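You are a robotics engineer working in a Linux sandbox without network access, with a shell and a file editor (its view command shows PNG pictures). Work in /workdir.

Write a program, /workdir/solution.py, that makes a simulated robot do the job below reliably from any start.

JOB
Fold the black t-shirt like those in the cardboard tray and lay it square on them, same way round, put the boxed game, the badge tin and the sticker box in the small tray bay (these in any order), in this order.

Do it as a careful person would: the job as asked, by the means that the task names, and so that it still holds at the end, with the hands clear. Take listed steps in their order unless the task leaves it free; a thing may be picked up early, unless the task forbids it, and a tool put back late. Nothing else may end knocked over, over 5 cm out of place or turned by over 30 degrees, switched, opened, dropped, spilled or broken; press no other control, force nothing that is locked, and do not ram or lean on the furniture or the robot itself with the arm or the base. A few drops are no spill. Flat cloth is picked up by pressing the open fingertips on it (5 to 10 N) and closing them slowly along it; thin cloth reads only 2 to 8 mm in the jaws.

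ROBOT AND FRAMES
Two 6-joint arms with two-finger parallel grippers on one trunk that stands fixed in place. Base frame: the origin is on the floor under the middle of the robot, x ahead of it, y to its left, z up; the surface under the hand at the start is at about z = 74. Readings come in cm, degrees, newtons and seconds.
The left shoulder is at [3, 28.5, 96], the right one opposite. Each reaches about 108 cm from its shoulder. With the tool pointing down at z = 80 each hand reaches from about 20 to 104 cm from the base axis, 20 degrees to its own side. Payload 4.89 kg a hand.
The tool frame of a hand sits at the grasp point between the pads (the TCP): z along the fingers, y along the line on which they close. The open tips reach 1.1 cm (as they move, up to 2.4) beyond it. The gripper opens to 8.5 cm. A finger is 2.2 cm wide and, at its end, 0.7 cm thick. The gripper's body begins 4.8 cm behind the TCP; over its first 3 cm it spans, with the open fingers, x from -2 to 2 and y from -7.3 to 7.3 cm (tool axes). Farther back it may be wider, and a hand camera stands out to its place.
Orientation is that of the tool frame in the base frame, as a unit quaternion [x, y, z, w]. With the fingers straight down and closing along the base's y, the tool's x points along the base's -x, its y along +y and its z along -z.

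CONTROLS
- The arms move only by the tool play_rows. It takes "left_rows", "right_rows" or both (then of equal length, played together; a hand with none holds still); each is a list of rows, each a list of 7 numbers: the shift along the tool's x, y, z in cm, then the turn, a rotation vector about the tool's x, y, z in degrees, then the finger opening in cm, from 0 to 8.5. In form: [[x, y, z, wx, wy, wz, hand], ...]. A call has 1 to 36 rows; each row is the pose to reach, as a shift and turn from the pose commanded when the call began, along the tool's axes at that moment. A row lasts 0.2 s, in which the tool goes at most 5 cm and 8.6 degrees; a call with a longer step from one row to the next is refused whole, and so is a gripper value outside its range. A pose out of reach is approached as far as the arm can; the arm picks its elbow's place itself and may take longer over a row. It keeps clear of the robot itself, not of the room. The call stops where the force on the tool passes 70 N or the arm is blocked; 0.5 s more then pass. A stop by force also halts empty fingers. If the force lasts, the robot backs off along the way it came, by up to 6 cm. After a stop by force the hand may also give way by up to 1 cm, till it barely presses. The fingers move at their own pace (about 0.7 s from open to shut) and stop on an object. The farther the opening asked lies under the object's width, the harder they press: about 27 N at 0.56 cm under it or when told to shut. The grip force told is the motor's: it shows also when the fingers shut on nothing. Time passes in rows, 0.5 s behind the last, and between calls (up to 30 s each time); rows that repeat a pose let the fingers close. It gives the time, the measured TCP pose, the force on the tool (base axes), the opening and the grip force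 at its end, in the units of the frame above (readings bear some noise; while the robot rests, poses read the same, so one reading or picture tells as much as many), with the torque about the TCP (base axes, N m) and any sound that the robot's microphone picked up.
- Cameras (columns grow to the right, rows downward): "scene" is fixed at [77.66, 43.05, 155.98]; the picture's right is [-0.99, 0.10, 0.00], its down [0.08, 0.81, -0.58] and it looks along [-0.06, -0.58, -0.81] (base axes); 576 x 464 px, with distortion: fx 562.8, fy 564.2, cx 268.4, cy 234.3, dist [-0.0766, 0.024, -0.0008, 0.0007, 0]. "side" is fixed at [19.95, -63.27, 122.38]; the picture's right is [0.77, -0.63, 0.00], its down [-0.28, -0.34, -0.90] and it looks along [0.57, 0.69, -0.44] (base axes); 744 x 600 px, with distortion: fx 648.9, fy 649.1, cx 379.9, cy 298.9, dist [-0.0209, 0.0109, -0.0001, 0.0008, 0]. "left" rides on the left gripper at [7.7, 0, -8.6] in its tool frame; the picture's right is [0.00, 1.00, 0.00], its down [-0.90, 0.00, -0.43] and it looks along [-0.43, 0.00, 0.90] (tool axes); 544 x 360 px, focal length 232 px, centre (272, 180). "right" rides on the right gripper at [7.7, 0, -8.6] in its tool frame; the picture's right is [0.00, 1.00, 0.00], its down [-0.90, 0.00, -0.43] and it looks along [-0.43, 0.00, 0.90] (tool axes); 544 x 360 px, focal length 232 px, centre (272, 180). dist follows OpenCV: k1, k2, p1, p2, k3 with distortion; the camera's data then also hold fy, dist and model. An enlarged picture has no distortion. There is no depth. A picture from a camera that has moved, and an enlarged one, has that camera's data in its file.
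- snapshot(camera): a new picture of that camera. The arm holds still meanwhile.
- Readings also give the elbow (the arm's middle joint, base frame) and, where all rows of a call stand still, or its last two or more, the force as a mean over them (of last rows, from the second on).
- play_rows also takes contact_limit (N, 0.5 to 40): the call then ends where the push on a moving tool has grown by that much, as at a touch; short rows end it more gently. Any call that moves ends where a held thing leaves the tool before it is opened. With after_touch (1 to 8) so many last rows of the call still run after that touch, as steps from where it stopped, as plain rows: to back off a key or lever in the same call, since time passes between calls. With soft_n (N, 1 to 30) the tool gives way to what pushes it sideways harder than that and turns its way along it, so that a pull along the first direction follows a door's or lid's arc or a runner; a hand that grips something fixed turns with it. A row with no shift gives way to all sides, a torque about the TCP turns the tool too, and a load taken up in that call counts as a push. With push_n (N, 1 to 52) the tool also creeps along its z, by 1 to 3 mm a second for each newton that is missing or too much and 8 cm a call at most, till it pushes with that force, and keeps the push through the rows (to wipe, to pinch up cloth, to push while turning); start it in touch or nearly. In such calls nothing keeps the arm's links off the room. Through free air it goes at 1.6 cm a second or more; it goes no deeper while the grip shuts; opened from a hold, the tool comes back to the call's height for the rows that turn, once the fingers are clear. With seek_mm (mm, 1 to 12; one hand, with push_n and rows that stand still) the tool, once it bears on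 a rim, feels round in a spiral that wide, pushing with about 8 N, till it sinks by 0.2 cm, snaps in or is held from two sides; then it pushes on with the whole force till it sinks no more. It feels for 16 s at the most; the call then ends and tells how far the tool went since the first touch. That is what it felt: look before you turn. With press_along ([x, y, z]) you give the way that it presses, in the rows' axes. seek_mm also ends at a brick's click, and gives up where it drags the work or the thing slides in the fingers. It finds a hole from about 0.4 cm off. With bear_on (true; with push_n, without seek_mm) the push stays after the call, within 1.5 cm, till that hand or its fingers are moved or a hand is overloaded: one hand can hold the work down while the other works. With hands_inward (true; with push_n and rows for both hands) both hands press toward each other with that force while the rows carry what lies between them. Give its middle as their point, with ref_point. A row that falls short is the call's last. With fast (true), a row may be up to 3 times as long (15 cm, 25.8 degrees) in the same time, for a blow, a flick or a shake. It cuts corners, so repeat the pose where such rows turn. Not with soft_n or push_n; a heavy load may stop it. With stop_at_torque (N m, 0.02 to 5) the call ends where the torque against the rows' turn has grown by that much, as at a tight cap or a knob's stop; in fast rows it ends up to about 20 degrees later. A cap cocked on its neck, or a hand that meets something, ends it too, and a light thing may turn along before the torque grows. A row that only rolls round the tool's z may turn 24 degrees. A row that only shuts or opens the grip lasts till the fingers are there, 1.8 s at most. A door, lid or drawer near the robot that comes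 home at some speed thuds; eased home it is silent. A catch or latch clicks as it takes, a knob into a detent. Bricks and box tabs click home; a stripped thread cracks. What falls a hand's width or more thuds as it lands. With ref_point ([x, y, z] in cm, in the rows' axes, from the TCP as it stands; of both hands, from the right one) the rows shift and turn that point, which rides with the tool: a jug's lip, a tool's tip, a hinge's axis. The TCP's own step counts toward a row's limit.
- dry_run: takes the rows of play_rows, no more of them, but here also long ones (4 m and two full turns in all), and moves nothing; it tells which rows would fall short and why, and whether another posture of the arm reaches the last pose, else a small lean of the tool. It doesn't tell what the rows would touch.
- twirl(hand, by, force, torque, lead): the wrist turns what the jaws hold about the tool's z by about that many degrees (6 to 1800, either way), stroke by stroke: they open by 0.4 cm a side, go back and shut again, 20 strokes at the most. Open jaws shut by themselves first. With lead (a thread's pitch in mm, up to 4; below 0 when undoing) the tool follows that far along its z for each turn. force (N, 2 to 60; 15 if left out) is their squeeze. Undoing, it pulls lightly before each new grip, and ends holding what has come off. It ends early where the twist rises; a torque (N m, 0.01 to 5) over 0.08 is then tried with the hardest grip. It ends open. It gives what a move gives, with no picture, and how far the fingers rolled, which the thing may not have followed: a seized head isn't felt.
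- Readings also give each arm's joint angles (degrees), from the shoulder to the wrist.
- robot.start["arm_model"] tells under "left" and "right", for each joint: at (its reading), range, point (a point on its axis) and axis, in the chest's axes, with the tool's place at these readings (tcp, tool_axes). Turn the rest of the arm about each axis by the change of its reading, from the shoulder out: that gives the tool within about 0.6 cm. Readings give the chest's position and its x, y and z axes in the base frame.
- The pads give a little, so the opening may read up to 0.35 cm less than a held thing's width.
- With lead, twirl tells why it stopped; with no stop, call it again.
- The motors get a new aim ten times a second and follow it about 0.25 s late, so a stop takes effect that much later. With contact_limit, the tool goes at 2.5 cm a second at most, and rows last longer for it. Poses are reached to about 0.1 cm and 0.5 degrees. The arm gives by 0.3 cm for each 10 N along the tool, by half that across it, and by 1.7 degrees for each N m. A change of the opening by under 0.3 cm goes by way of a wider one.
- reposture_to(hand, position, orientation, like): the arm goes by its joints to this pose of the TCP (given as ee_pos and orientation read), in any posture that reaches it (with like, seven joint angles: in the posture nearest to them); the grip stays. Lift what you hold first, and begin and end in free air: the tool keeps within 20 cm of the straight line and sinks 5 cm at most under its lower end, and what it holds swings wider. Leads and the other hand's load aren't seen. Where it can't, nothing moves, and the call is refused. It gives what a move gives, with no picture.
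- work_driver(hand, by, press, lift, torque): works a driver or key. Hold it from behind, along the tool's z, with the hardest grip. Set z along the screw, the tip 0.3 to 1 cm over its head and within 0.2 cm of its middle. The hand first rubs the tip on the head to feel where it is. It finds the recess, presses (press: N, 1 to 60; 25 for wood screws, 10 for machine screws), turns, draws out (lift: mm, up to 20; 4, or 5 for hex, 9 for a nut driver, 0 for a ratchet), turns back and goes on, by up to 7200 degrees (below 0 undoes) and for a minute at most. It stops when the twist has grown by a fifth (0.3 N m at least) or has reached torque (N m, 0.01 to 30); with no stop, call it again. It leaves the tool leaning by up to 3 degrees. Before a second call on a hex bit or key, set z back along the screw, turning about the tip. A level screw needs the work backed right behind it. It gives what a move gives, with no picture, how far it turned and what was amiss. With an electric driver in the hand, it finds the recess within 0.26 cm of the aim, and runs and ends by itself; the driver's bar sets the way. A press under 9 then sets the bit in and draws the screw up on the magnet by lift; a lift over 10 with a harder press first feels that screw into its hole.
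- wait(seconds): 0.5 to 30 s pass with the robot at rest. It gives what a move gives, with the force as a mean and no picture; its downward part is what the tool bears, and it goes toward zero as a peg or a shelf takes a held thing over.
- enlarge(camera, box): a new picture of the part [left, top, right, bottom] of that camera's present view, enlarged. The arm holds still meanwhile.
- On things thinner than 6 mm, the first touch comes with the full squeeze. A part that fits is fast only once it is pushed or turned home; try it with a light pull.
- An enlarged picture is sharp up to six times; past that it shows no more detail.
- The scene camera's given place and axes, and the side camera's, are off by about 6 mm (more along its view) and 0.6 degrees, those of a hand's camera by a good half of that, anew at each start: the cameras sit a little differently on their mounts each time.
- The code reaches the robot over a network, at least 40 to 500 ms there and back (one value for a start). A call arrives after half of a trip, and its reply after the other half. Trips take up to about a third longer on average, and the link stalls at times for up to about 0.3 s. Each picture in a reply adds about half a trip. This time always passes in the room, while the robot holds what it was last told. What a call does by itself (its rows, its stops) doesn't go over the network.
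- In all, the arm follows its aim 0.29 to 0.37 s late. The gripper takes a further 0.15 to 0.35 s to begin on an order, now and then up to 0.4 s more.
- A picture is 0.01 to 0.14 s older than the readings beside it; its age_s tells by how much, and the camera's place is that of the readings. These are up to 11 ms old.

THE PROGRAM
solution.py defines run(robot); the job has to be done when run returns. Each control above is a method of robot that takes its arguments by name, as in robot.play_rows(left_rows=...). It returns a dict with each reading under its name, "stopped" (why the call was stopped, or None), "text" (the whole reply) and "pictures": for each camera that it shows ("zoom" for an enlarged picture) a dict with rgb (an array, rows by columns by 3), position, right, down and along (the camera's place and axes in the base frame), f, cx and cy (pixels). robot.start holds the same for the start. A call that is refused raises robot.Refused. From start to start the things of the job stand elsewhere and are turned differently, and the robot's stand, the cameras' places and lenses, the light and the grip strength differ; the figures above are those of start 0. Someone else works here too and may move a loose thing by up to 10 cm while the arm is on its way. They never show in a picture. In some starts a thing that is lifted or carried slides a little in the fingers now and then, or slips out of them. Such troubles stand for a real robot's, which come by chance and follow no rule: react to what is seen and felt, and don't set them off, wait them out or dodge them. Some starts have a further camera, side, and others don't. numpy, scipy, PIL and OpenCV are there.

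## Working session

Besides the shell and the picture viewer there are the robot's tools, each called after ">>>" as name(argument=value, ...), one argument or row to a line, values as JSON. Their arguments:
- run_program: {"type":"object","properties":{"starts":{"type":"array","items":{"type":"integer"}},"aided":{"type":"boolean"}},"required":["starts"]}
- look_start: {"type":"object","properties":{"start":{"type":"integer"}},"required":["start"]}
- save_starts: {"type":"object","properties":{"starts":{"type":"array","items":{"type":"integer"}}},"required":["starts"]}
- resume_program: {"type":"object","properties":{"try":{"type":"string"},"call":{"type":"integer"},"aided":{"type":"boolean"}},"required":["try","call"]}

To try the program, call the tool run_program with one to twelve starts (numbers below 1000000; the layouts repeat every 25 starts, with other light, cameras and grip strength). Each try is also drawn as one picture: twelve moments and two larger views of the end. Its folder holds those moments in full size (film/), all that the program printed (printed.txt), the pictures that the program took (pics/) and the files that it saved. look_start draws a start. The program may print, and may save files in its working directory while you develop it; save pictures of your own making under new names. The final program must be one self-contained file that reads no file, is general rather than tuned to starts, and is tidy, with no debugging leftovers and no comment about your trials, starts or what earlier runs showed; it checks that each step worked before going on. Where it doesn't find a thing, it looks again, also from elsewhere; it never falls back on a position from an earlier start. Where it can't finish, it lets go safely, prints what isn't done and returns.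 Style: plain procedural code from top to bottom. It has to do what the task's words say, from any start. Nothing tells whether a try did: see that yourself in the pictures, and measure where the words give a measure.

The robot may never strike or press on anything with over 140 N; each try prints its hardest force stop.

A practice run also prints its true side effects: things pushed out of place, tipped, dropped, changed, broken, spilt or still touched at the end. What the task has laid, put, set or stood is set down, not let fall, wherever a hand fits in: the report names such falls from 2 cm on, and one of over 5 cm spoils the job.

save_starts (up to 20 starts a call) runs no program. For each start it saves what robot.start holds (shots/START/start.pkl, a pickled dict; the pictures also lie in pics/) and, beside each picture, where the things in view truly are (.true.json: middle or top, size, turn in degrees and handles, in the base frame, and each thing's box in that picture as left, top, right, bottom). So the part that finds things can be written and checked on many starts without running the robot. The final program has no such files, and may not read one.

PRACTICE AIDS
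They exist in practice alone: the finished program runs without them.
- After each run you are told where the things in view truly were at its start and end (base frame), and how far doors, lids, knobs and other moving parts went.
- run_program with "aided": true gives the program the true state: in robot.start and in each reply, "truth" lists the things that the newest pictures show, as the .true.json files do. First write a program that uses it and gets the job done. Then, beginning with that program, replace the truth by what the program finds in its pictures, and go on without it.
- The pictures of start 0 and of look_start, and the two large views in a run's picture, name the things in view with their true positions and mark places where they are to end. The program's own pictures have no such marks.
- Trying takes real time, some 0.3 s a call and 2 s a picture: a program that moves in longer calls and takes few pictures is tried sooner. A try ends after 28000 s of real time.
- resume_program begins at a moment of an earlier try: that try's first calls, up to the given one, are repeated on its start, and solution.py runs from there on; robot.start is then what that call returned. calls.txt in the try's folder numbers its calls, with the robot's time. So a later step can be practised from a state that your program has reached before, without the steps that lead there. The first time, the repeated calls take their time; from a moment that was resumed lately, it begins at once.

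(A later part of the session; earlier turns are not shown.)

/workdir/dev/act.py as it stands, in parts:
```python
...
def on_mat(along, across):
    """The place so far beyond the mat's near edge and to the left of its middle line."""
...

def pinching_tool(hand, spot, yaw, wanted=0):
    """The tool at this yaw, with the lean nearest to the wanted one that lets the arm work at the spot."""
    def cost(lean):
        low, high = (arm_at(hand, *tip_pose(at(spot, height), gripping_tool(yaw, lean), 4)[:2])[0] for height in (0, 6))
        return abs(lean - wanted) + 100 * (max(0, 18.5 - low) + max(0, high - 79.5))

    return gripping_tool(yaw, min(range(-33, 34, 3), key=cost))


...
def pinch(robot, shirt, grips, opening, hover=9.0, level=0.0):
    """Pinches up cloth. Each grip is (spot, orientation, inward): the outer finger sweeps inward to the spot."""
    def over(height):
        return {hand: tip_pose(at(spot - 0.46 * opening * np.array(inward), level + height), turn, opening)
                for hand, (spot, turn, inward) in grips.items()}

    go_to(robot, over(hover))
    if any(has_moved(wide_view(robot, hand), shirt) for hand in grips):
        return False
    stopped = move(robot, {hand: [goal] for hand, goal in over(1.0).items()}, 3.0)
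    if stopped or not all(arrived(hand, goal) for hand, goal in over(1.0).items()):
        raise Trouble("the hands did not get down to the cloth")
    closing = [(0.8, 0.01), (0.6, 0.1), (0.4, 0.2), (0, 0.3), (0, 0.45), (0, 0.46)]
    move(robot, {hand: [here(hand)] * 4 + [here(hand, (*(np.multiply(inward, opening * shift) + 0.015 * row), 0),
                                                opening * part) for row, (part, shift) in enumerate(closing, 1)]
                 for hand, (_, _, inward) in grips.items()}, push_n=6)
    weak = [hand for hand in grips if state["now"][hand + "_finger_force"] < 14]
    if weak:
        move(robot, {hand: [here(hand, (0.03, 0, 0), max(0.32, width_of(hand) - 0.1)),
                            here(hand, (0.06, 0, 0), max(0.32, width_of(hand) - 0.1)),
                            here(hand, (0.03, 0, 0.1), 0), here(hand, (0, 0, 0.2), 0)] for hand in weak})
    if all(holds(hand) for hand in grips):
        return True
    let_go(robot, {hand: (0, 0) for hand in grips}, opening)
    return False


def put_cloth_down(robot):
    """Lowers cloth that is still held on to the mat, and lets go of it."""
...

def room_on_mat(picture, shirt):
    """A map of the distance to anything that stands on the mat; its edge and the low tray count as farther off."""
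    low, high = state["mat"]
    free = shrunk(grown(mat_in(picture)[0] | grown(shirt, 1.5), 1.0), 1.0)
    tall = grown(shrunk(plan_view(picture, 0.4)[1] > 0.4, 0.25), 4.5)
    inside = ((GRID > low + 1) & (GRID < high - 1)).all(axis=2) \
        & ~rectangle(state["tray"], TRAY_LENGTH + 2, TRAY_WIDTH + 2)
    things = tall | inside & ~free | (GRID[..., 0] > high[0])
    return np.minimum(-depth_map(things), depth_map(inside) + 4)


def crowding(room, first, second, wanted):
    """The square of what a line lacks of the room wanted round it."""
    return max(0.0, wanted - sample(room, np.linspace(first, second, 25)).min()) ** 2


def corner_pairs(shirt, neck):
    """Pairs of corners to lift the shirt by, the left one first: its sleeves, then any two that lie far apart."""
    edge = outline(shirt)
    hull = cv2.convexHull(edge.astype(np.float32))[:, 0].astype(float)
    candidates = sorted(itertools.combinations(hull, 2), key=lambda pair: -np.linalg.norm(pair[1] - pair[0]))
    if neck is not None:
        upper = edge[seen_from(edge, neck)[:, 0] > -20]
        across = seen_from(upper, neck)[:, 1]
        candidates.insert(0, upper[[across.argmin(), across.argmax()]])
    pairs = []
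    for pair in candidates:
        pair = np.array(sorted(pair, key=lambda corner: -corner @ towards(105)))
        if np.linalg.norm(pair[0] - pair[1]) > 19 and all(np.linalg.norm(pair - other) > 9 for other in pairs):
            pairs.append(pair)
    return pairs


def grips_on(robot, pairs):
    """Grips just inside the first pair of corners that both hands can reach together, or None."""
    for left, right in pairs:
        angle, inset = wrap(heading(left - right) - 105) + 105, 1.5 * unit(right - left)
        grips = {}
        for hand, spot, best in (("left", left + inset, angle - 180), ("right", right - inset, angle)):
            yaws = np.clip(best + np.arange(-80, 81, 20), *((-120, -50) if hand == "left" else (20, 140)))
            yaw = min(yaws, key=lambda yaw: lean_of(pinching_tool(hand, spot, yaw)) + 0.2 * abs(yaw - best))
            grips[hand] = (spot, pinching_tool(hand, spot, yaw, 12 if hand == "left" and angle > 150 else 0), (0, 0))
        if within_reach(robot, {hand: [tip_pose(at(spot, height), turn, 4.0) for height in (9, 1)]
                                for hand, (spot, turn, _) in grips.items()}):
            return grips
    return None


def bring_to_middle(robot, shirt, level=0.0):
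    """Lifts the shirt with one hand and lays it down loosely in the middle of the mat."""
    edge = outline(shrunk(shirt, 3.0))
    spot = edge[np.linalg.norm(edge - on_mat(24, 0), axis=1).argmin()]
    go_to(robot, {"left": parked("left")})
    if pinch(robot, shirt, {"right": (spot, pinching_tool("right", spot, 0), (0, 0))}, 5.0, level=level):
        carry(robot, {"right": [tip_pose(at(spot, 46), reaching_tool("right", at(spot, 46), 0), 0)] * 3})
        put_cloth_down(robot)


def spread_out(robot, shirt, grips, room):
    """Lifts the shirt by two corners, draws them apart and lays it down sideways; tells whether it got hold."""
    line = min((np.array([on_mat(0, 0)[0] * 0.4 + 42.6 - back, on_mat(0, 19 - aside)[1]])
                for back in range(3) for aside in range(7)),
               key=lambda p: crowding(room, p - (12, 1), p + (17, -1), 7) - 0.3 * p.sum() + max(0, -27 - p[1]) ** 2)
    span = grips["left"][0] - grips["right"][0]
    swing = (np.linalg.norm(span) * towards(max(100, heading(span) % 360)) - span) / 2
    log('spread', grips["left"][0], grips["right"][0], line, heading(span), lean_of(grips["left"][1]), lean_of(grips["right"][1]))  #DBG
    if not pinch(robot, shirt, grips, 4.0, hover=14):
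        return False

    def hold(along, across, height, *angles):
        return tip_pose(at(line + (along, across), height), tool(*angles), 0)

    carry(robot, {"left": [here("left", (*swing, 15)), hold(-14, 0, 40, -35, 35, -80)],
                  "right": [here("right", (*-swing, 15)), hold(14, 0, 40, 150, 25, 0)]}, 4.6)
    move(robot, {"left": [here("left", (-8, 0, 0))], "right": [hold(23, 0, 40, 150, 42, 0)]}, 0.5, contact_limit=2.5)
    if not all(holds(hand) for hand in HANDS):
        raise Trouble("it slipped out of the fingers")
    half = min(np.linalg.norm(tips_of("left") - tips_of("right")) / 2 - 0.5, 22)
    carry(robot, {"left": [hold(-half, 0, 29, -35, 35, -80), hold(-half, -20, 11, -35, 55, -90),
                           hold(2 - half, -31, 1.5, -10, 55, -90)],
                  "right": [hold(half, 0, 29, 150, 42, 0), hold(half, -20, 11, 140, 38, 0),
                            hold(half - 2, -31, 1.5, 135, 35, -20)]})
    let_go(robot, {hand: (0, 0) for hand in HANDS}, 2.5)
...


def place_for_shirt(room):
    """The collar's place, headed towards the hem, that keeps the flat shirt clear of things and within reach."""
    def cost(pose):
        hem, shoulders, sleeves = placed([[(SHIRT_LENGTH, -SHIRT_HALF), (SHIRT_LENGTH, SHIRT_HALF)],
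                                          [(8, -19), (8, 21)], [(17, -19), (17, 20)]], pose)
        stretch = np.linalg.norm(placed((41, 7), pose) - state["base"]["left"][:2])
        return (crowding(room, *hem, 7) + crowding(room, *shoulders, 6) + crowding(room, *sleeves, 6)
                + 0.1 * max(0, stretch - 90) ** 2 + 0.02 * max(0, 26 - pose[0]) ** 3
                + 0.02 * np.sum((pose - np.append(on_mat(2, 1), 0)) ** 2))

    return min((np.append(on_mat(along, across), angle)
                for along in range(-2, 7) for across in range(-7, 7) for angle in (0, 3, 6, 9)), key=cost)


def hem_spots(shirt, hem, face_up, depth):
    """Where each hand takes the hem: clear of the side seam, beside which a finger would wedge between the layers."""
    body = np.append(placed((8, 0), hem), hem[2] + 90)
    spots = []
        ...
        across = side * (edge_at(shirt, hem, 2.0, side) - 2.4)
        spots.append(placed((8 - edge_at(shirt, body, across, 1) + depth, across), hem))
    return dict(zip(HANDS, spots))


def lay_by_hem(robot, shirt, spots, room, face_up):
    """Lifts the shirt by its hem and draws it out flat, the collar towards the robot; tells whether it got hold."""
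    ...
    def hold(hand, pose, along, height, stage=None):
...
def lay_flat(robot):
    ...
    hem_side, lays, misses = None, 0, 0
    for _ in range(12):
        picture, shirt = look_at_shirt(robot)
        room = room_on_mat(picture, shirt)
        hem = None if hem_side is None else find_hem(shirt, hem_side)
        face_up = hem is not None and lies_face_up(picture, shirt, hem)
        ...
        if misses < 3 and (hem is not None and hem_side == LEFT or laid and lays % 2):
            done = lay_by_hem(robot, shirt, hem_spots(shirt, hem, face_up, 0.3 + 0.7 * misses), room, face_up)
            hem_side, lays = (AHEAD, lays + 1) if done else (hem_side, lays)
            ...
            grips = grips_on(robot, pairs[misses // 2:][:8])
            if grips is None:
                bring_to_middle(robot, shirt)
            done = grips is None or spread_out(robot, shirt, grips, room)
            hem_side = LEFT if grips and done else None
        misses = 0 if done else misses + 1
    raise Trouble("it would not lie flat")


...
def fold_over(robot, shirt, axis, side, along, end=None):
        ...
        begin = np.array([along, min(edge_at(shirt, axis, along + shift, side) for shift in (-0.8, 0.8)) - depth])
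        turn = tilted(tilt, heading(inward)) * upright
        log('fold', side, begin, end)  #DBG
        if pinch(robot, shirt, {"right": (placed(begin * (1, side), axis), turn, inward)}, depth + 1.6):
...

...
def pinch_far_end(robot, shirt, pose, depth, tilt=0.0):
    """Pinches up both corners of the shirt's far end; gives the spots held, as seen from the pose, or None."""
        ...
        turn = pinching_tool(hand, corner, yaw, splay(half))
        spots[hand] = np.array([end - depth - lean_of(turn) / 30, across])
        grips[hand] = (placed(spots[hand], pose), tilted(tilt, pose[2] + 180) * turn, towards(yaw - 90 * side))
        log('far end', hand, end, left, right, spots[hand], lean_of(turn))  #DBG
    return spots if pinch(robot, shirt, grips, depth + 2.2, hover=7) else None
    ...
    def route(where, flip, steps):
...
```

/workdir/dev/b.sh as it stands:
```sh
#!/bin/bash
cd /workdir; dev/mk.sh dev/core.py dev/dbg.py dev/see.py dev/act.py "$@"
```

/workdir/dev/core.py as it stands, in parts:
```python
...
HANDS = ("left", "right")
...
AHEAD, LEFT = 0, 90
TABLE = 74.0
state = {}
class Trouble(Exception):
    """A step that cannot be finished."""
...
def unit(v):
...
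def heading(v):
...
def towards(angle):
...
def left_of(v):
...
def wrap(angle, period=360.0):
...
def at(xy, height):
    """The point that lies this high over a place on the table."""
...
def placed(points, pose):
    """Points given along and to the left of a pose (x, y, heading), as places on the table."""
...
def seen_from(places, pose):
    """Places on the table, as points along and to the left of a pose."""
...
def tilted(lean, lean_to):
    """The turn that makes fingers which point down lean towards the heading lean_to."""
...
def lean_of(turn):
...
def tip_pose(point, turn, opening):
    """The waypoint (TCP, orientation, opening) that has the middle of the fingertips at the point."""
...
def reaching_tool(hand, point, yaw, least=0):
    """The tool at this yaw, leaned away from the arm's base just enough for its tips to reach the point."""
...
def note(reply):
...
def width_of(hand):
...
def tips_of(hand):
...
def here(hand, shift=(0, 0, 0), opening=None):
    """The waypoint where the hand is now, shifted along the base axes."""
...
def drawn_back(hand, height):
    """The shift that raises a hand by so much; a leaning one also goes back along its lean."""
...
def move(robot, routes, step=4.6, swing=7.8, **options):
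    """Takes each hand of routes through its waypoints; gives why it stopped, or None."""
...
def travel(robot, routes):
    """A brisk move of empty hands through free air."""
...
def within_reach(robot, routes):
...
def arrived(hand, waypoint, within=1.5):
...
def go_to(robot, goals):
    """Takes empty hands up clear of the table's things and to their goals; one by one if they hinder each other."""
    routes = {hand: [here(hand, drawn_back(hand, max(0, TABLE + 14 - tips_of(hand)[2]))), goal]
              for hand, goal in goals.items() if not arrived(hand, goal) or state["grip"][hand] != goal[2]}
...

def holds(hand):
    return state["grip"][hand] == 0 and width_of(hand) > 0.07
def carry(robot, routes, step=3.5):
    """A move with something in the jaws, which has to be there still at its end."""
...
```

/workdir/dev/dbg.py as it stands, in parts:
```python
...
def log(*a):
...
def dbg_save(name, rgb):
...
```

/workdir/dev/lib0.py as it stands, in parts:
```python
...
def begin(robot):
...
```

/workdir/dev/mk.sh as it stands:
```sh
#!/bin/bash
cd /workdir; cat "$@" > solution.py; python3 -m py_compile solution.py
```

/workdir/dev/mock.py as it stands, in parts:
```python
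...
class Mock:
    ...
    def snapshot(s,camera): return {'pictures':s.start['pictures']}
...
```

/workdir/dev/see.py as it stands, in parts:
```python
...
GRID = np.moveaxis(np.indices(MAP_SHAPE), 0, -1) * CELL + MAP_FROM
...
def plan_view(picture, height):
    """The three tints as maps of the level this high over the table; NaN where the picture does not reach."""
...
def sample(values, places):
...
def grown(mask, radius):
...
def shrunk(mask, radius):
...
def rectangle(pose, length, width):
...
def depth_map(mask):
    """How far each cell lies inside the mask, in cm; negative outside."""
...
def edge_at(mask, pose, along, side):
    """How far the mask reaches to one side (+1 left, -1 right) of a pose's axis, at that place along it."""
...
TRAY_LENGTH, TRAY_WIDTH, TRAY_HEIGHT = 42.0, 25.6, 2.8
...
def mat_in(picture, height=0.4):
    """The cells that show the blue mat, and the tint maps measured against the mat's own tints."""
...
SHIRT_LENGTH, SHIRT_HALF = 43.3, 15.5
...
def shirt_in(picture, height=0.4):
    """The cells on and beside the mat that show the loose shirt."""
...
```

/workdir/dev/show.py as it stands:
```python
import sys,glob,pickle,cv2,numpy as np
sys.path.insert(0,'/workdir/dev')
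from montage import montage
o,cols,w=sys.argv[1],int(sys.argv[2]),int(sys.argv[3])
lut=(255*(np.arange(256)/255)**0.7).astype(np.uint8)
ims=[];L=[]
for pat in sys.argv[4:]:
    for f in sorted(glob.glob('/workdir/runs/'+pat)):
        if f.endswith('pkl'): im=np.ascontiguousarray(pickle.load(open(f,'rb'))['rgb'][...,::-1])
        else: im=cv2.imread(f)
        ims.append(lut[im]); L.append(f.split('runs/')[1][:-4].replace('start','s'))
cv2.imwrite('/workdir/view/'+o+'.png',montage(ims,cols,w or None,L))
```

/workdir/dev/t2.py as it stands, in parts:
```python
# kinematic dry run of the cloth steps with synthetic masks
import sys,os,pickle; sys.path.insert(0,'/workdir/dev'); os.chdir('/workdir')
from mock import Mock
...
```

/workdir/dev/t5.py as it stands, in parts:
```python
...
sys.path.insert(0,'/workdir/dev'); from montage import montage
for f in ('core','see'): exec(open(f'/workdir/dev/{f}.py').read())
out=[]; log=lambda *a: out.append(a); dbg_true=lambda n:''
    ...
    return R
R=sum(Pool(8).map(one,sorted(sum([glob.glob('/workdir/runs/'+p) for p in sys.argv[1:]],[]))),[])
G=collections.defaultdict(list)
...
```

View /workdir/view/out.png

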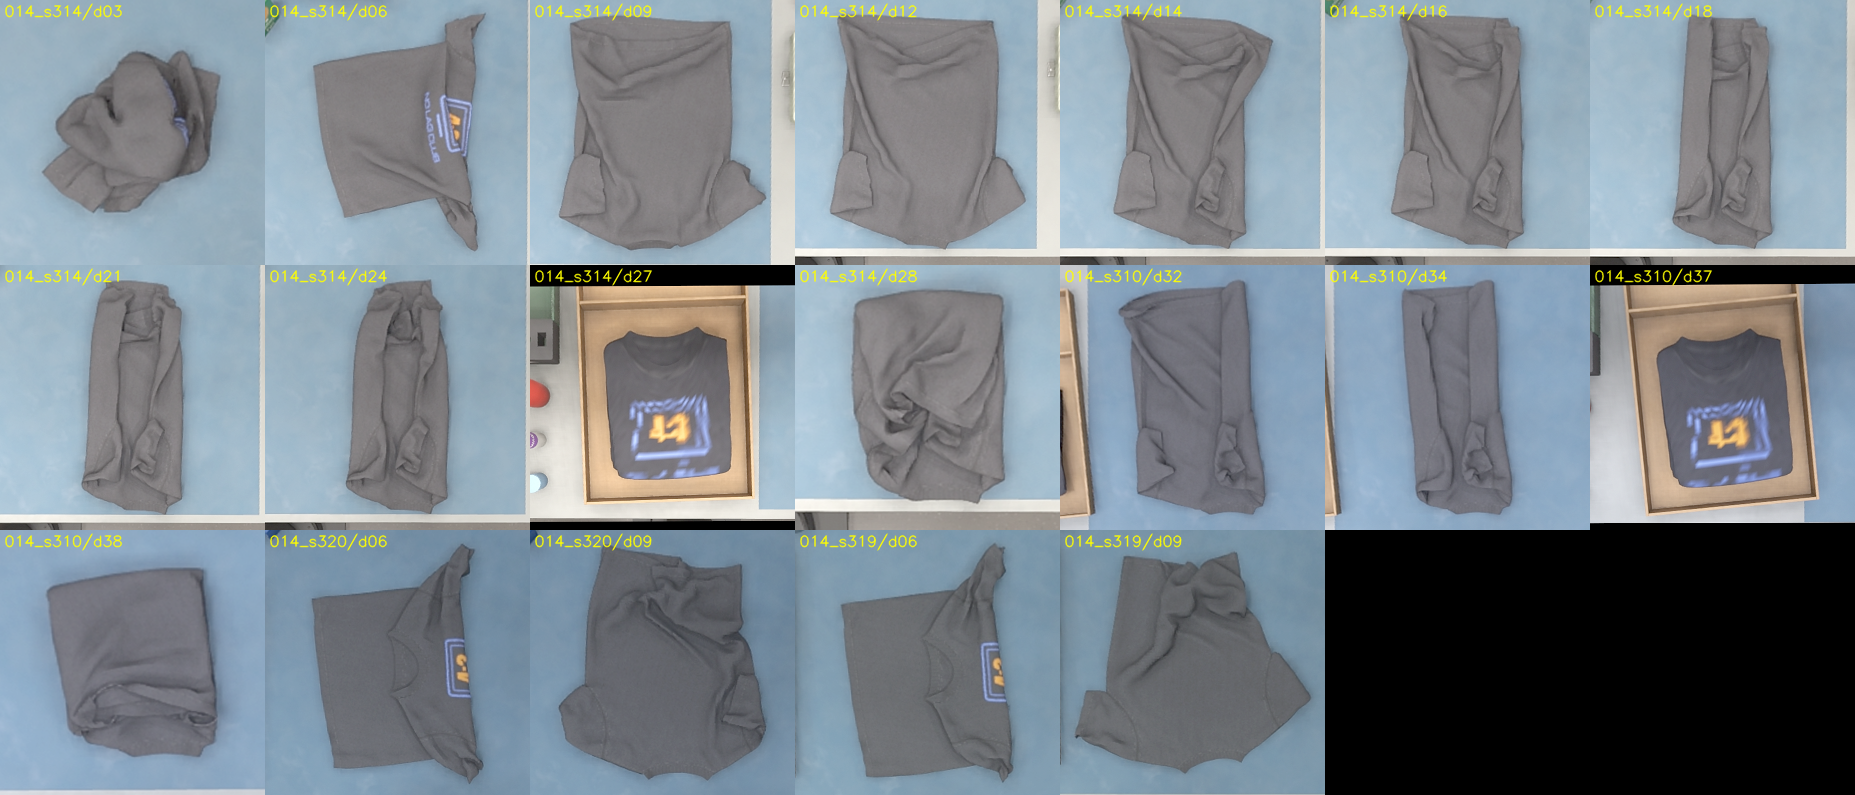

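```bash
cd /workdir && python3 - <<'E'
import glob,re
for d in sorted(glob.glob('runs/01[34]_*')):
    L=[l for l in open(d+'/log.txt').read().split('\n') if not l.startswith(('PIC','bare','[go_to'))]
    for i,l in enumerate(L):
        if l.startswith('far end left') and float(l.split()[3])>30:
            p=L[i+3]
            m=re.findall(r'(\w):\[[^,]*, [^,]*, ([^\]]*)\] e\S+ F(\[[^\]]*\]) w(\S+) g(\S+)',p)
            print(d[-3:], l[13:], '|', L[i+1].split()[3], L[i+1][L[i+1].index('['):], '|', *[f'{a} z{b} F{f} w{c} g{g}' for a,b,f,c,g in m])
E
python3 dev/show.py out 4 465 '014_start314/d19*' '014_start314/d20*' '014_start314/d22*' '014_start314/d23*' '014_start303/d1[67]*' '014_start315/d1[89]*'; grep -n . runs/014_start314/calls.txt | sed -n '62,76p' | cut -c1-120
```

```text
200 43.3 6.0 6.2 [40.3, 6.5] 15.0 | 42.4 [39.8, -6.7] 3.0 | l z0.3 F[3.8, 1.9, 5.2] w0.24 g21.3 r z0.2 F[3.1, 0.3, 5.6] w0.16 g20.8
201 43.7 6.8 8.6 [41.0, 5.7] 6.0 | 43.4 [40.8, -7.5] 3.0 | l z0.5 F[1.9, 1.1, 5.3] w0.2 g25.4 r z0.4 F[2.9, 0.0, 5.0] w0.32 g6.5
202 44.1 8.9 8.0 [41.1, 7.05] 15.0 | 44.2 [41.6, -6.15] 3.0 | l z0.4 F[3.4, 0.9, 6.1] w0.16 g26.4 r z0.4 F[3.0, 0.8, 5.9] w0.3 g5.6
204 43.0 8.3 7.1 [40.4, 7.2] 3.0 | 42.6 [40.0, -6.0] 3.0 | l z0.4 F[2.6, -0.5, 5.9] w0.28 g43.1 r z0.4 F[1.9, -1.1, 5.8] w0.28 g43.8
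205 44.0 9.0 7.8 [41.4, 7.2] 3.0 | 43.3 [40.7, -6.0] 3.0 | l z0.4 F[2.4, 0.0, 6.3] w0.24 g34.4 r z0.4 F[3.0, -0.5, 6.2] w0.39 g12.3
206 42.9 8.5 7.1 [40.3, 7.3] 3.0 | 43.2 [40.6, -5.9] 3.0 | l z0.5 F[4.5, 0.2, 6.3] w0.46 g35.9 r z0.4 F[2.4, 0.8, 6.8] w0.46 g21.9
207 44.2 8.5 7.4 [41.1, 7.15] 18.0 | 43.9 [41.3, -6.05] 3.0 | l z0.5 F[2.7, 1.2, 6.6] w0.28 g37.8 r z0.3 F[2.1, -1.0, 6.6] w0.36 g4.8
209 43.6 8.1 8.3 [40.9, 6.5] 6.0 | 43.2 [40.6, -6.7] 3.0 | l z0.4 F[2.7, -0.3, 5.9] w0.32 g14.2 r z0.5 F[2.6, 0.0, 6.0] w0.25 g14.3
211 44.7 7.4 7.5 [42.0, 6.55] 6.0 | 44.0 [41.4, -6.65] 3.0 | l z0.5 F[3.2, -0.4, 6.0] w0.2 g25.0 r z0.5 F[2.5, 0.8, 6.8] w0.35 g8.0
218 43.1 5.9 7.2 [40.4, 5.95] 6.0 | 43.7 [41.1, -7.25] 3.0 | l z0.4 F[2.5, 1.6, 5.7] w0.0 g23.7 r z0.3 F[2.7, 0.0, 6.5] w0.44 g5.6
218 41.7 5.0 7.5 [38.3, 5.35] 6.0 | 41.3 [38.0, -7.85] 3.0 | l z0.3 F[2.6, 0.0, 7.2] w0.43 g30.2 r z0.3 F[1.9, 0.4, 5.8] w0.0 g23.9
218 40.1 4.8 7.4 [36.1, 5.3] 3.0 | 40.0 [36.0, -7.9] 3.0 | l z0.3 F[3.3, 0.2, 6.6] w0.47 g29.6 r z0.2 F[2.6, -0.2, 5.1] w0.41 g8.4
224 43.5 7.3 7.9 [40.6, 6.3] 12.0 | 43.9 [41.3, -6.9] 3.0 | l z0.5 F[3.0, 1.4, 6.0] w0.43 g4.3 r z0.5 F[2.8, 1.1, 6.3] w0.3 g36.5
303 44.8 7.8 7.6 [42.1, 5.9] 6.0 | 43.7 [41.0, -5.7] 6.0 | l z0.4 F[2.5, -0.3, 4.0] w0.26 g22.6 r z0.6 F[3.7, -0.9, 6.3] w0.4 g6.0
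308 43.6 6.2 7.7 [40.9, 4.85] 6.0 | 43.9 [41.2, -6.35] 6.0 |
310 43.2 8.8 8.4 [40.4, 6.9] 9.0 | 43.2 [40.6, -6.5] 3.0 | l z0.4 F[2.1, 2.4, 6.4] w0.24 g18.6 r z0.4 F[3.3, -0.2, 5.7] w0.24 g43.9
312 43.7 7.8 8.6 [41.0, 5.9] 6.0 | 42.8 [40.1, -6.7] 6.0 | l z0.6 F[2.3, 1.4, 6.0] w0.44 g8.6 r z0.3 F[3.3, -0.5, 6.1] w0.28 g11.0
313 42.9 9.6 9.3 [40.3, 7.7] 3.0 | 44.0 [41.4, -7.4] 3.0 | l z0.3 F[2.6, -0.8, 5.2] w0.28 g7.2 r z0.4 F[2.9, 0.8, 6.8] w0.37 g22.4
314 43.2 7.7 7.2 [40.3, 5.85] 12.0 | 43.1 [40.4, -5.35] 6.0 | l z0.6 F[1.5, 1.7, 6.0] w0.35 g12.4 r z0.3 F[3.2, -0.8, 6.6] w0.0 g27.8
314 42.5 7.3 6.4 [38.9, 6.05] 12.0 | 42.1 [38.7, -5.15] 6.0 | l z0.5 F[3.0, 1.3, 5.2] w0.26 g34.7 r z0.3 F[3.0, -0.8, 6.1] w0.04 g35.2
314 40.5 6.5 5.9 [36.4, 5.9] 6.0 | 42.2 [38.1, -5.3] 6.0 | l z0.3 F[3.1, 0.1, 6.0] w0.23 g35.0 r z0.3 F[2.8, 0.0, 5.4] w0.21 g4.3
315 43.3 5.0 8.6 [40.2, 3.8] 18.0 | 42.4 [39.7, -7.4] 6.0 | l z0.9 F[2.2, 0.4, 7.1] w0.33 g39.4 r z0.4 F[2.4, -0.1, 5.5] w0.32 g38.6
316 43.3 9.5 7.9 [40.7, 7.6] 3.0 | 43.4 [40.8, -6.0] 3.0 | l z0.5 F[2.8, -0.9, 5.4] w0.37 g15.3 r z0.4 F[2.3, 0.1, 5.9] w0.32 g42.7
317 43.9 6.5 8.4 [41.0, 4.65] 12.0 | 43.6 [40.9, -6.55] 6.0 | l z0.6 F[1.5, 0.4, 4.3] w0.02 g19.1 r z0.4 F[1.9, 0.3, 6.9] w0.22 g24.0
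317 42.6 6.1 8.4 [39.1, 4.45] 9.0 | 42.8 [39.4, -6.75] 6.0 | l z0.5 F[2.0, 1.8, 6.7] w0.02 g17.3 r z0.4 F[2.2, 0.2, 5.5] w0.36 g23.9
317 40.4 5.7 8.6 [36.3, 4.15] 6.0 | 41.0 [36.9, -7.05] 6.0 | l z0.6 F[3.5, 0.9, 7.1] w0.28 g23.9 r z0.4 F[3.2, 0.3, 5.7] w0.41 g23.6
319 43.6 7.5 8.6 [40.6, 5.6] 15.0 | 42.5 [39.8, -6.7] 6.0 | l z0.7 F[2.5, 1.0, 7.5] w0.33 g31.2 r z0.4 F[3.0, 0.3, 6.0] w0.34 g10.4
320 43.2 7.6 8.3 [40.5, 5.7] 6.0 | 42.5 [39.8, -6.4] 6.0 | l z0.5 F[2.0, 0.8, 5.3] w0.42 g37.1 r z0.4 F[3.1, -1.2, 6.6] w0.29 g36.8
321 42.7 4.8 8.1 [39.7, 3.95] 15.0 | 41.5 [38.8, -7.25] 6.0 | l z0.7 F[2.1, 2.0, 5.7] w0.31 g15.7 r z0.3 F[2.6, 0.4, 5.6] w0.32 g14.6
62:62 145.5 s play_rows
63:63 145.6 s snapshot
64:64 148.0 s play_rows
65:65 151.2 s play_rows
66:66 153.2 s play_rows
67:67 155.1 s play_rows
68:68 157.5 s play_rows
69:69 159.7 s play_rows
70:70 159.9 s enlarge
71:71 162.8 s play_rows
72:72 163.0 s snapshot
73:73 163.3 s snapshot
74:74 165.7 s play_rows
75:75 169.0 s play_rows
76:76 171.7 s play_rows
```

View /workdir/view/out.png

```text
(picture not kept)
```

```bash
cd /workdir; cat dev/x2.py; for r in 014_start317 013_start218 014_start314; do echo $r; grep -B3 -m1 '^far end left' runs/$r/log.txt | cut -c1-110; grep -m2 -E '^(mat|tray)' runs/$r/log.txt; grep '^flat' runs/$r/log.txt | tail -1; t=$(grep -A2 -m1 '^far end left' runs/$r/log.txt | grep -o 't=[0-9.]*' | head -1 | cut -c3-); grep -B1 " $t s" runs/$r/calls.txt; done
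```

```text
def peek(robot, name):
    for h in HANDS:
        r = robot.snapshot(camera=h); dbg_note(r)
        dbg_save(name + h, r['pictures'][h]['rgb'])
    log(name, tips_of('right'), width_of('right')); dbg_shirt()
def run(robot):
    resume_set_up(robot, 0)
    peek(robot, 'start')
    move(robot, {h: [here(h, (0, 0, 0), 3.0), here(h, (0, 0, 0.1), 3.0), here(h, (0.3, 0, 0.1), 3.0), here(h, (-1.5, 0, 0.3), 3.0), here(h, (-2.0, 0, 1.5), 3.0), here(h, (-2.5, 0, 3), 3.0)] for h in HANDS}); peek(robot, 'slack')
    move(robot, {h: [here(h, (0, 0, 4))] for h in HANDS}); peek(robot, 'up')
014_start317
[go_to] t=122.2 real=1234 n=7 r:[43.6, -38.4, 61.9] e0.1 F[0.1, 0.1, -0.2] w8.55 g0.1 
PIC 17 look_with
edges [9.0, 8.9, 8.8, 8.5, 8.5, 8.3, 8.0, 7.5, 7.2, 6.5]
far end left 43.9 6.5 8.4 [41.0, 4.65] 12.0
mat [[23.5, -65.75], [78.5, -11.0]]
tray [44.2, 2.88, 2.17] 0.14 
flat [25.49, -37.68, 3.62] 43.59 0.21 15.0 1366.81 1.15
63 122.2 s enlarge
64 125.7 s play_rows
013_start218
PIC 17 look_with
   TRUE [[67.5, -30.5, 75.7], [67.3, -34.9, 77.0], [37.2, -35.8, 75.0], [37.1, -34.7, 77.7]] [28.0, -33.9, 74.
edges [7.8, 7.7, 7.6, 7.5, 7.4, 7.3, 7.0, 6.6, 6.3, 5.9]
far end left 43.1 5.9 7.2 [40.4, 5.95] 6.0
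mat [[22.25, -61.5], [78.0, -6.25]]
tray [48.25, 4.12, 357.65] 0.15 TRUE [48.3, 4.2, 75.4] -92.0
flat [26.68, -34.12, 1.44] 43.25 0.17 15.6 1379.19 3.23
64 142.8 s enlarge
65 145.8 s play_rows
014_start314
[go_to] t=159.7 real=1442 n=7 r:[43.7, -33.9, 61.8] e0.3 F[-0.6, -0.4, -0.7] w8.5 g0.0 
PIC 18 look_with
edges [9.1, 9.3, 8.8, 8.7, 8.5, 8.6, 8.2, 8.1, 7.9, 7.7]
far end left 43.2 7.7 7.2 [40.3, 5.85] 12.0
mat [[23.25, -61.25], [77.75, -6.5]]
tray [44.49, 9.72, 2.02] 0.12 
flat [23.24, -38.25, -1.31] 43.31 0.4 13.6 1242.75 -2.0
70 159.9 s enlarge
71 162.8 s play_rows
```

```bash
cd /workdir && python3 - <<'E'
c=open('dev/core.py').read()
a=c.index('    routes = {hand: [here(hand, drawn_back(hand, max(0, TABLE + 14'); b=c.index('def holds')
c=c[:a]+'''    def route(hand):
        return [here(hand, drawn_back(hand, max(0, TABLE + 14 - tips_of(hand)[2]))), goals[hand]]

    hands = [hand for hand, goal in goals.items() if not arrived(hand, goal) or state["grip"][hand] != goal[2]]
    if hands:
        travel(robot, {hand: route(hand) for hand in hands})
    for hand in 2 * hands:
        if not arrived(hand, goals[hand], 4.0):
            travel(robot, {hand: route(hand)})


'''+c[b:]
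open('dev/core.py','w').write(c)

s=open('dev/act.py').read()
def rep(a,b,n=1):
    global s
    assert s.count(a)>=1,a
    s=s.replace(a,b)
a=s.index('def room_on_mat'); b=s.index('def corner_pairs')
s=s[:a]+'''def crowding(first, second, wanted):
    """The square of what a line lacks of the room wanted round it."""
    return max(0.0, wanted - sample(state["room"], np.linspace(first, second, 25)).min()) ** 2


'''+s[b:]
rep('''def pinching_tool(''','''def survey_mat(picture, shirt):
    """Maps the distance to anything that stands on the mat, and the room for the shirt, which ends at the rims too."""
    low, high = state["mat"]
    free = shrunk(grown(mat_in(picture)[0] | grown(shirt, 1.5), 1.0), 1.0)
    tall = grown(shrunk(plan_view(picture, 0.4)[1] > 0.4, 0.25), 4.5)
    inside = ((GRID > low + 1) & (GRID < high - 1)).all(axis=2) \\
        & ~rectangle(state["tray"], TRAY_LENGTH + 2, TRAY_WIDTH + 2)
    state["gap"] = -depth_map(tall | grown(shrunk(inside & ~free, 0.75), 0.75) | (GRID[..., 0] > high[0]))
    state["room"] = np.minimum(state["gap"], depth_map(inside) + 4)


def has_room(middle, across, opening):
    """Whether jaws that close along that line have their fingers clear of the tray, their knuckles of taller things."""
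    sides = np.outer((1, -1), across)
    off_tray = np.abs(seen_from(middle + sides * opening / 2, state["tray"])) - (TRAY_LENGTH / 2, TRAY_WIDTH / 2)
    return off_tray.max(axis=1).min() > 2.6 and sample(state["gap"], middle + 6.5 * sides).min() > 2.0


def inset(middle, inward, opening):
    """How much farther in the jaws have to be set to have room."""
    log('inset', next((extra for extra in np.arange(0, 4, 0.25) if has_room(middle + extra * inward, inward, opening)), 4.0))  #DBG
    return next((extra for extra in np.arange(0, 4, 0.25) if has_room(middle + extra * inward, inward, opening)), 4.0)


def pinching_tool(''')
rep('''over(1.0).items()}, 3.0)
    if stopped or not all(arrived(hand, goal) for hand, goal in over(1.0).items()):
        raise Trouble("the hands did not get down to the cloth")
''','''over(1.0).items()}, 0.5, contact_limit=10)
    if not all(arrived(hand, goal, 1.2) for hand, goal in over(1.0).items()):
        log('TROUBLE not down')  #DBG
        move(robot, {hand: [goal] for hand, goal in over(hover).items()})
        return False
''')
rep("    stopped = move(robot, {hand: [goal] for hand, goal in over(1.0)","    move(robot, {hand: [goal] for hand, goal in over(1.0)")
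rep('''        angle, inset = wrap(heading(left - right) - 105) + 105, 1.5 * unit(right - left)''','''        angle, inward = wrap(heading(left - right) - 105) + 105, 1.5 * unit(right - left)''')
rep('left + inset, angle - 180), ("right", right - inset, angle)','left + inward, angle - 180), ("right", right - inward, angle)')
a=s.index("            yaw = min(yaws, key"); b=s.index("            return grips\n")
s=s[:a]+'''            yaws = [yaw for yaw in yaws if has_room(spot, towards(yaw + 90), 4.0)]
            if yaws:
                yaw = min(yaws, key=lambda yaw: lean_of(pinching_tool(hand, spot, yaw)) + 0.2 * abs(yaw - best))
                grips[hand] = (spot, pinching_tool(hand, spot, yaw, 12 * (hand == "left" and angle > 150)), (0, 0))
        routes = {hand: [tip_pose(at(spot, height), turn, 4.0) for height in (18, 1)]
                  for hand, (spot, turn, _) in grips.items()}
        if len(grips) == 2 and within_reach(robot, routes):
'''+s[b:]
rep("spread_out(robot, shirt, grips, room)","spread_out(robot, shirt, grips)")
rep("crowding(room, ","crowding(")
rep("place_for_shirt(room)","place_for_shirt()")
rep("spots, room, face_up)","spots, face_up)")
rep("misses), room, face_up)","misses), face_up)")
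rep("        room = room_on_mat(picture, shirt)\n","        survey_mat(picture, shirt)\n")
rep('''                  "right": [hold(half, 0, 29, 150, 42, 0), hold(half, -20, 11, 140, 38, 0),
                            hold(half - 2, -31, 1.5, 135, 35, -20)]})''','''                  "right": [hold(half, 0, 29, 150, 42, 0), hold(half, -20, 11, 140, lean + 3, 0),
                            hold(half - 2, -31, 1.5, 135, lean, -20)]})''')
rep(''' - 0.5, 22)
''',''' - 0.5, 22)
    lean = np.interp(half, [15, 20], [18, 35])
''')
a=s.index("        hem, shoulders, sleeves = placed"); b=s.index("def hem_spots")
s=s[:a]+'''        stretch = np.linalg.norm(placed((41, 7), pose) - state["base"]["left"][:2])
        return (sum(crowding(*placed(line, pose), wanted) for *line, wanted in lines)
                + 0.1 * max(0, stretch - 90) ** 2 + 0.02 * max(0, 26 - pose[0]) ** 3
                + 0.02 * np.sum((pose - np.append(on_mat(2, 1), 0)) ** 2))

    lines = [((SHIRT_LENGTH, -SHIRT_HALF), (SHIRT_LENGTH, SHIRT_HALF), 7), ((8, -19), (8, 21), 6),
             ((SHIRT_LENGTH + 6, -8), (SHIRT_LENGTH + 6, 8), 4.5), ((17, -19), (17, 20), 6)]
    return min((np.append(on_mat(along, across), angle)
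                for along in range(-2, 7) for across in range(-8, 7) for angle in (-3, 0, 3, 6, 9)), key=cost)


'''+s[b:]
rep('''        spots.append(placed((8 - edge_at(shirt, body, across, 1) + depth, across), hem))
''','''        spot = placed((8 - edge_at(shirt, body, across, 1) + depth, across), hem)
        spots.append(spot + inset(spot, towards(hem[2]), 4.0) * towards(hem[2]))
''')
rep('''            if grips is None:
                bring_to_middle(robot, shirt)
            done = grips is None or spread_out(robot, shirt, grips)
            hem_side = LEFT if grips and done else None
''','''            done = spread_out(robot, shirt, grips) if grips else bring_to_middle(robot, shirt)
            if done:
                hem_side = LEFT if grips else None
''')
rep('''    if pinch(robot, shirt, {"right": (spot, pinching_tool("right", spot, 0), (0, 0))}, 5.0, level=level):
        carry(robot, {"right": [tip_pose(at(spot, 46), reaching_tool("right", at(spot, 46), 0), 0)] * 3})
        put_cloth_down(robot)
''','''    if not pinch(robot, shirt, {"right": (spot, pinching_tool("right", spot, 0), (0, 0))}, 5.0, level=level):
        return False
    carry(robot, {"right": [tip_pose(at(spot, 46), reaching_tool("right", at(spot, 46), 0), 0)] * 3})
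    put_cloth_down(robot)
    return True
''')
rep('loosely in the middle of the mat."""','loosely in the middle of the mat; tells whether it got hold."""')
rep("    for _ in range(12):\n        picture, shirt","    for _ in range(14):\n        picture, shirt")
rep('''        turn = tilted(tilt, heading(inward)) * upright
''','''        begin[1] -= inset(placed((along, side * (begin[1] + 0.46 * (depth + 1.6))), axis), inward, depth + 1.6)
        turn = tilted(tilt, heading(inward)) * upright
''')
rep('''        spots[hand] = np.array([end - depth - lean_of(turn) / 30, across])
        grips[hand] = (placed(spots[hand], pose), tilted(tilt, pose[2] + 180) * turn, towards(yaw - 90 * side))
''','''        inward = towards(yaw - 90 * side)
        end -= inset(corner - 0.46 * (depth + 2.2) * inward, inward, depth + 2.2)
        spots[hand] = np.array([end - depth - lean_of(turn) / 30, across])
        grips[hand] = (placed(spots[hand], pose), tilted(tilt, pose[2] + 180) * turn, inward)
''')
open('dev/act.py','w').write(s)
E
cat > dev/t6.py <<'E'
# placement and room on the dumped pictures taken before each hem lay
import sys,glob,pickle,numpy as np,re
sys.path.insert(0,'/workdir/dev'); from montage import montage
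for f in ('core','see','act'): exec(open(f'/workdir/dev/{f}.py').read())
log=lambda *a:0; dbg_true=lambda n:''
from multiprocessing import Pool
state['base']={'left':np.array([6,42,96.]),'right':np.array([6,-42,96.])}
def one(d):
    L=open(d+'/log.txt').read().split('\n'); out=''; im=None
    for l in L:
        if l.startswith('PIC') and 'look_with' in l: k=int(l.split()[1])
        if l.startswith(('lay ','spread ','flat ')):
            p=pickle.load(open(f'{d}/d{k:02d}_look_with.pkl','rb')); state.update(mat=p['mat'],tray=p['tray']); s=shirt_in(p); survey_mat(p,s)
            v=[np.array(eval(x)) for x in re.findall(r'\[[^\]]*\]',l)]
            if l[0]=='s': out+=' S'+''.join(str(int(has_room(x,unit(v[0]-v[1]),4))) for x in v[:2])
            if l[0]=='l':
                n=unit(left_of(v[0]-v[1])); n=n*np.sign(n@(GRID[s].mean(0)-v[0]))
                out+=f' L{[float(inset(x,n,4)) for x in v[:2]]} d{np.round(place_for_shirt()-v[2]).astype(int).tolist()}'
            if l[0]=='f':
                ax=v[0]; u=towards(ax[2])
                out+=f' F{[float(inset(placed((43.3,a),ax),-u,4.7)) for a in (6.5,-6.5)]+[float(inset(placed((11.5,sd*(edge_at(s,ax,11.5,sd)-.8)),ax),-sd*left_of(u),3.5)) for sd in (1,-1)]}'
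    return d[-3:]+out.replace('0.0','0').replace(', ',',')
for r in Pool(8).map(one,sorted(sum([glob.glob('/workdir/runs/'+p) for p in sys.argv[1:]],[]))): print(r)
E
python3 dev/t6.py '01[34]_*'
```

```text
200 S11 L[0,0] d[0,3,0] F[0,0,0,0]
201 S11 L[0,0] d[-2,-1,0] F[0.75,0.5,0.25,0]
202 S11 L[0,0] d[0,0,0] F[0,0,0,0]
204 S11 L[0,0] d[0,0,0] F[0,0,0,0]
205 S11 L[0,0] d[-1,0,0] F[0,0,0,0]
206 S11 L[0,0] d[-1,-4,-3] F[2.25,0,0,0]
207 S11 L[0,0] d[0,3,-3] F[0,0,0,0]
209 S11 L[0,0] d[-2,-1,0] F[1.0,1.25,0,0]
211 S11 L[0,0] d[-1,1,-3] F[0,0.5,0,0]
218 S11 L[0,0] d[-1,0,0] F[0.25,0.75,0,0]
219 S11 L[0,0] d[0,0,0] F[0,0,0,0] L[0,0] d[0,0,0] F[0,0,1.0,0]
224 S11 L[0,0] d[0,4,-3] F[0,0,0,0]
303 S11 L[0,0] d[-1,-1,0] F[0,0,0,0]
308 S11 L[0,0] d[0,-2,-6] F[3.0,0,0,0] S01 S11 S11 S01 S11 S01 S10
310 S11 L[0,0] d[0,0,0] F[0,0,1.25,0] S11 S10 S11 S11 L[0,0] d[0,0,0] F[0,0.75,0,0]
312 S11 L[0,0] d[-1,0,0] F[0,0,0,0]
313 S11 L[0,0] d[0,0,0] F[0,0,0,0]
314 S11 L[0,0] d[0,0,0] F[0,0,0,0] L[0,0] d[0,0,0] F[0,0,0,0]
315 S11 L[0,0] d[0,0,0] F[0,0.25,0,0]
316 S11 L[0,0] d[0,0,0] F[0,0,0,0]
317 S11 L[0,0] d[0,0,0] F[0,0,0,0]
319 S11 L[0,0] d[0,0,0] S11 L[0,0] d[0,0,0] F[0,0,0,0]
320 S11 L[0,0] d[-1,0,0] F[4.0,2.5,0,0] L[2.25,0] d[-1,0,0] F[0.25,0.5,0,0]
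321 S11 L[0,0] d[-1,2,-3] F[0,0.5,0,0]
```

```bash
cd /workdir && sed -i 's/| (GRID\[..., 0\] > high\[0\]))/| (GRID[..., 0] > high[0] + 1))/; s/middle + 6.5 \* sides).min() > 2.0/middle + 6.5 * sides).min() > 1.5/; s/(SHIRT_LENGTH + 6, 8), 4.5)/(SHIRT_LENGTH + 6, 8), 4)/' dev/act.py && python3 dev/t6.py '01[34]_*' | cut -c1-60 | paste - - 
cat > dev/x3.py <<'E'
def resume_from(robot, dump):
    p = _pickle.load(open('/workdir/runs/' + dump, 'rb'))
    note(robot.start)
    state.update(base={'left': np.array([6, 42, 96.]), 'right': np.array([6, -42, 96.])}, grip={h: 8.5 for h in HANDS},
                 white={h: p['white'] for h in HANDS}, mat=p['mat'], tray=p['tray'])
    shirt = shirt_in(p); survey_mat(p, shirt)
    return p, shirt
def peek(robot, name):
    for h in HANDS:
        dbg_save(name + h, robot.snapshot(camera=h)['pictures'][h]['rgb'])
CASES = {314: ('014_start314/d18_look_with.pkl', (23.24, -38.25, -1.31)), 317: ('014_start317/d17_look_with.pkl', (25.49, -37.68, 3.62)),
         218: ('013_start218/d17_look_with.pkl', (26.68, -34.12, 1.44))}
def run(robot):
    case = {159.9: 314, 122.2: 317, 142.8: 218}
    dump, axis = CASES[case[min(case, key=lambda t: abs(t - robot.start['t']))]]
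    p, shirt = resume_from(robot, dump)
    global has_moved, let_go
    has_moved = lambda *a: False
    let_go = lambda *a: None
    spots = pinch_far_end(robot, shirt, np.array(axis), DEPTH, TILT)
    print([(width_of(h), state['now'][h + '_finger_force'], round(tips_of(h)[2] - 74, 2)) for h in HANDS])
    peek(robot, 'shut')
    move(robot, {h: [here(h, (-3, 0, 7))] for h in HANDS}, 3.0)
    print([width_of(h) for h in HANDS])
    peek(robot, 'up')
DEPTH, TILT = 2.5, 0
E
dev/b.sh dev/x3.py
```

```text
200 S11 L[0,0] d[0,4,0] F[0,0,0,0]	201 S11 L[0,0] d[-1,0,0] F[0,0,0.25,0]
202 S11 L[0,0] d[0,0,0] F[0,0,0,0]	204 S11 L[0,0] d[0,0,0] F[0,0,0,0]
205 S11 L[0,0] d[0,0,0] F[0,0,0,0]	206 S11 L[0,0] d[-1,-3,-3] F[1.75,0,0,0]
207 S11 L[0,0] d[0,3,-3] F[0,0,0,0]	209 S11 L[0,0] d[-1,-1,0] F[0,0,0,0]
211 S11 L[0,0] d[0,0,0] F[0,0,0,0]	218 S11 L[0,0] d[0,0,0] F[0,0,0,0]
219 S11 L[0,0] d[0,0,0] F[0,0,0,0] L[0,0] d[0,0,0] F[0,0,1.0	224 S11 L[0,0] d[0,4,-3] F[0,0,0,0]
303 S11 L[0,0] d[0,0,0] F[0,0,0,0]	308 S11 L[0,0] d[0,-2,-6] F[2.5,0,0,0] S01 S11 S11 S01 S11 S
310 S11 L[0,0] d[0,0,0] F[0,0,1.25,0] S11 S11 S11 S11 L[0,0]	312 S11 L[0,0] d[0,0,0] F[0,0,0,0]
313 S11 L[0,0] d[0,0,0] F[0,0,0,0]	314 S11 L[0,0] d[0,0,0] F[0,0,0,0] L[0,0] d[0,0,0] F[0,0,0,0
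315 S11 L[0,0] d[0,0,0] F[0,0,0,0]	316 S11 L[0,0] d[0,0,0] F[0,0,0,0]
317 S11 L[0,0] d[0,0,0] F[0,0,0,0]	319 S11 L[0,0] d[0,0,0] S11 L[0,0] d[0,0,0] F[0,0,0,0]
320 S11 L[0,0] d[0,0,0] F[4.0,1.0,0,0] L[0.75,0] d[0,0,0] F[	321 S11 L[0,0] d[-1,2,-3] F[0,0,0,0]
```

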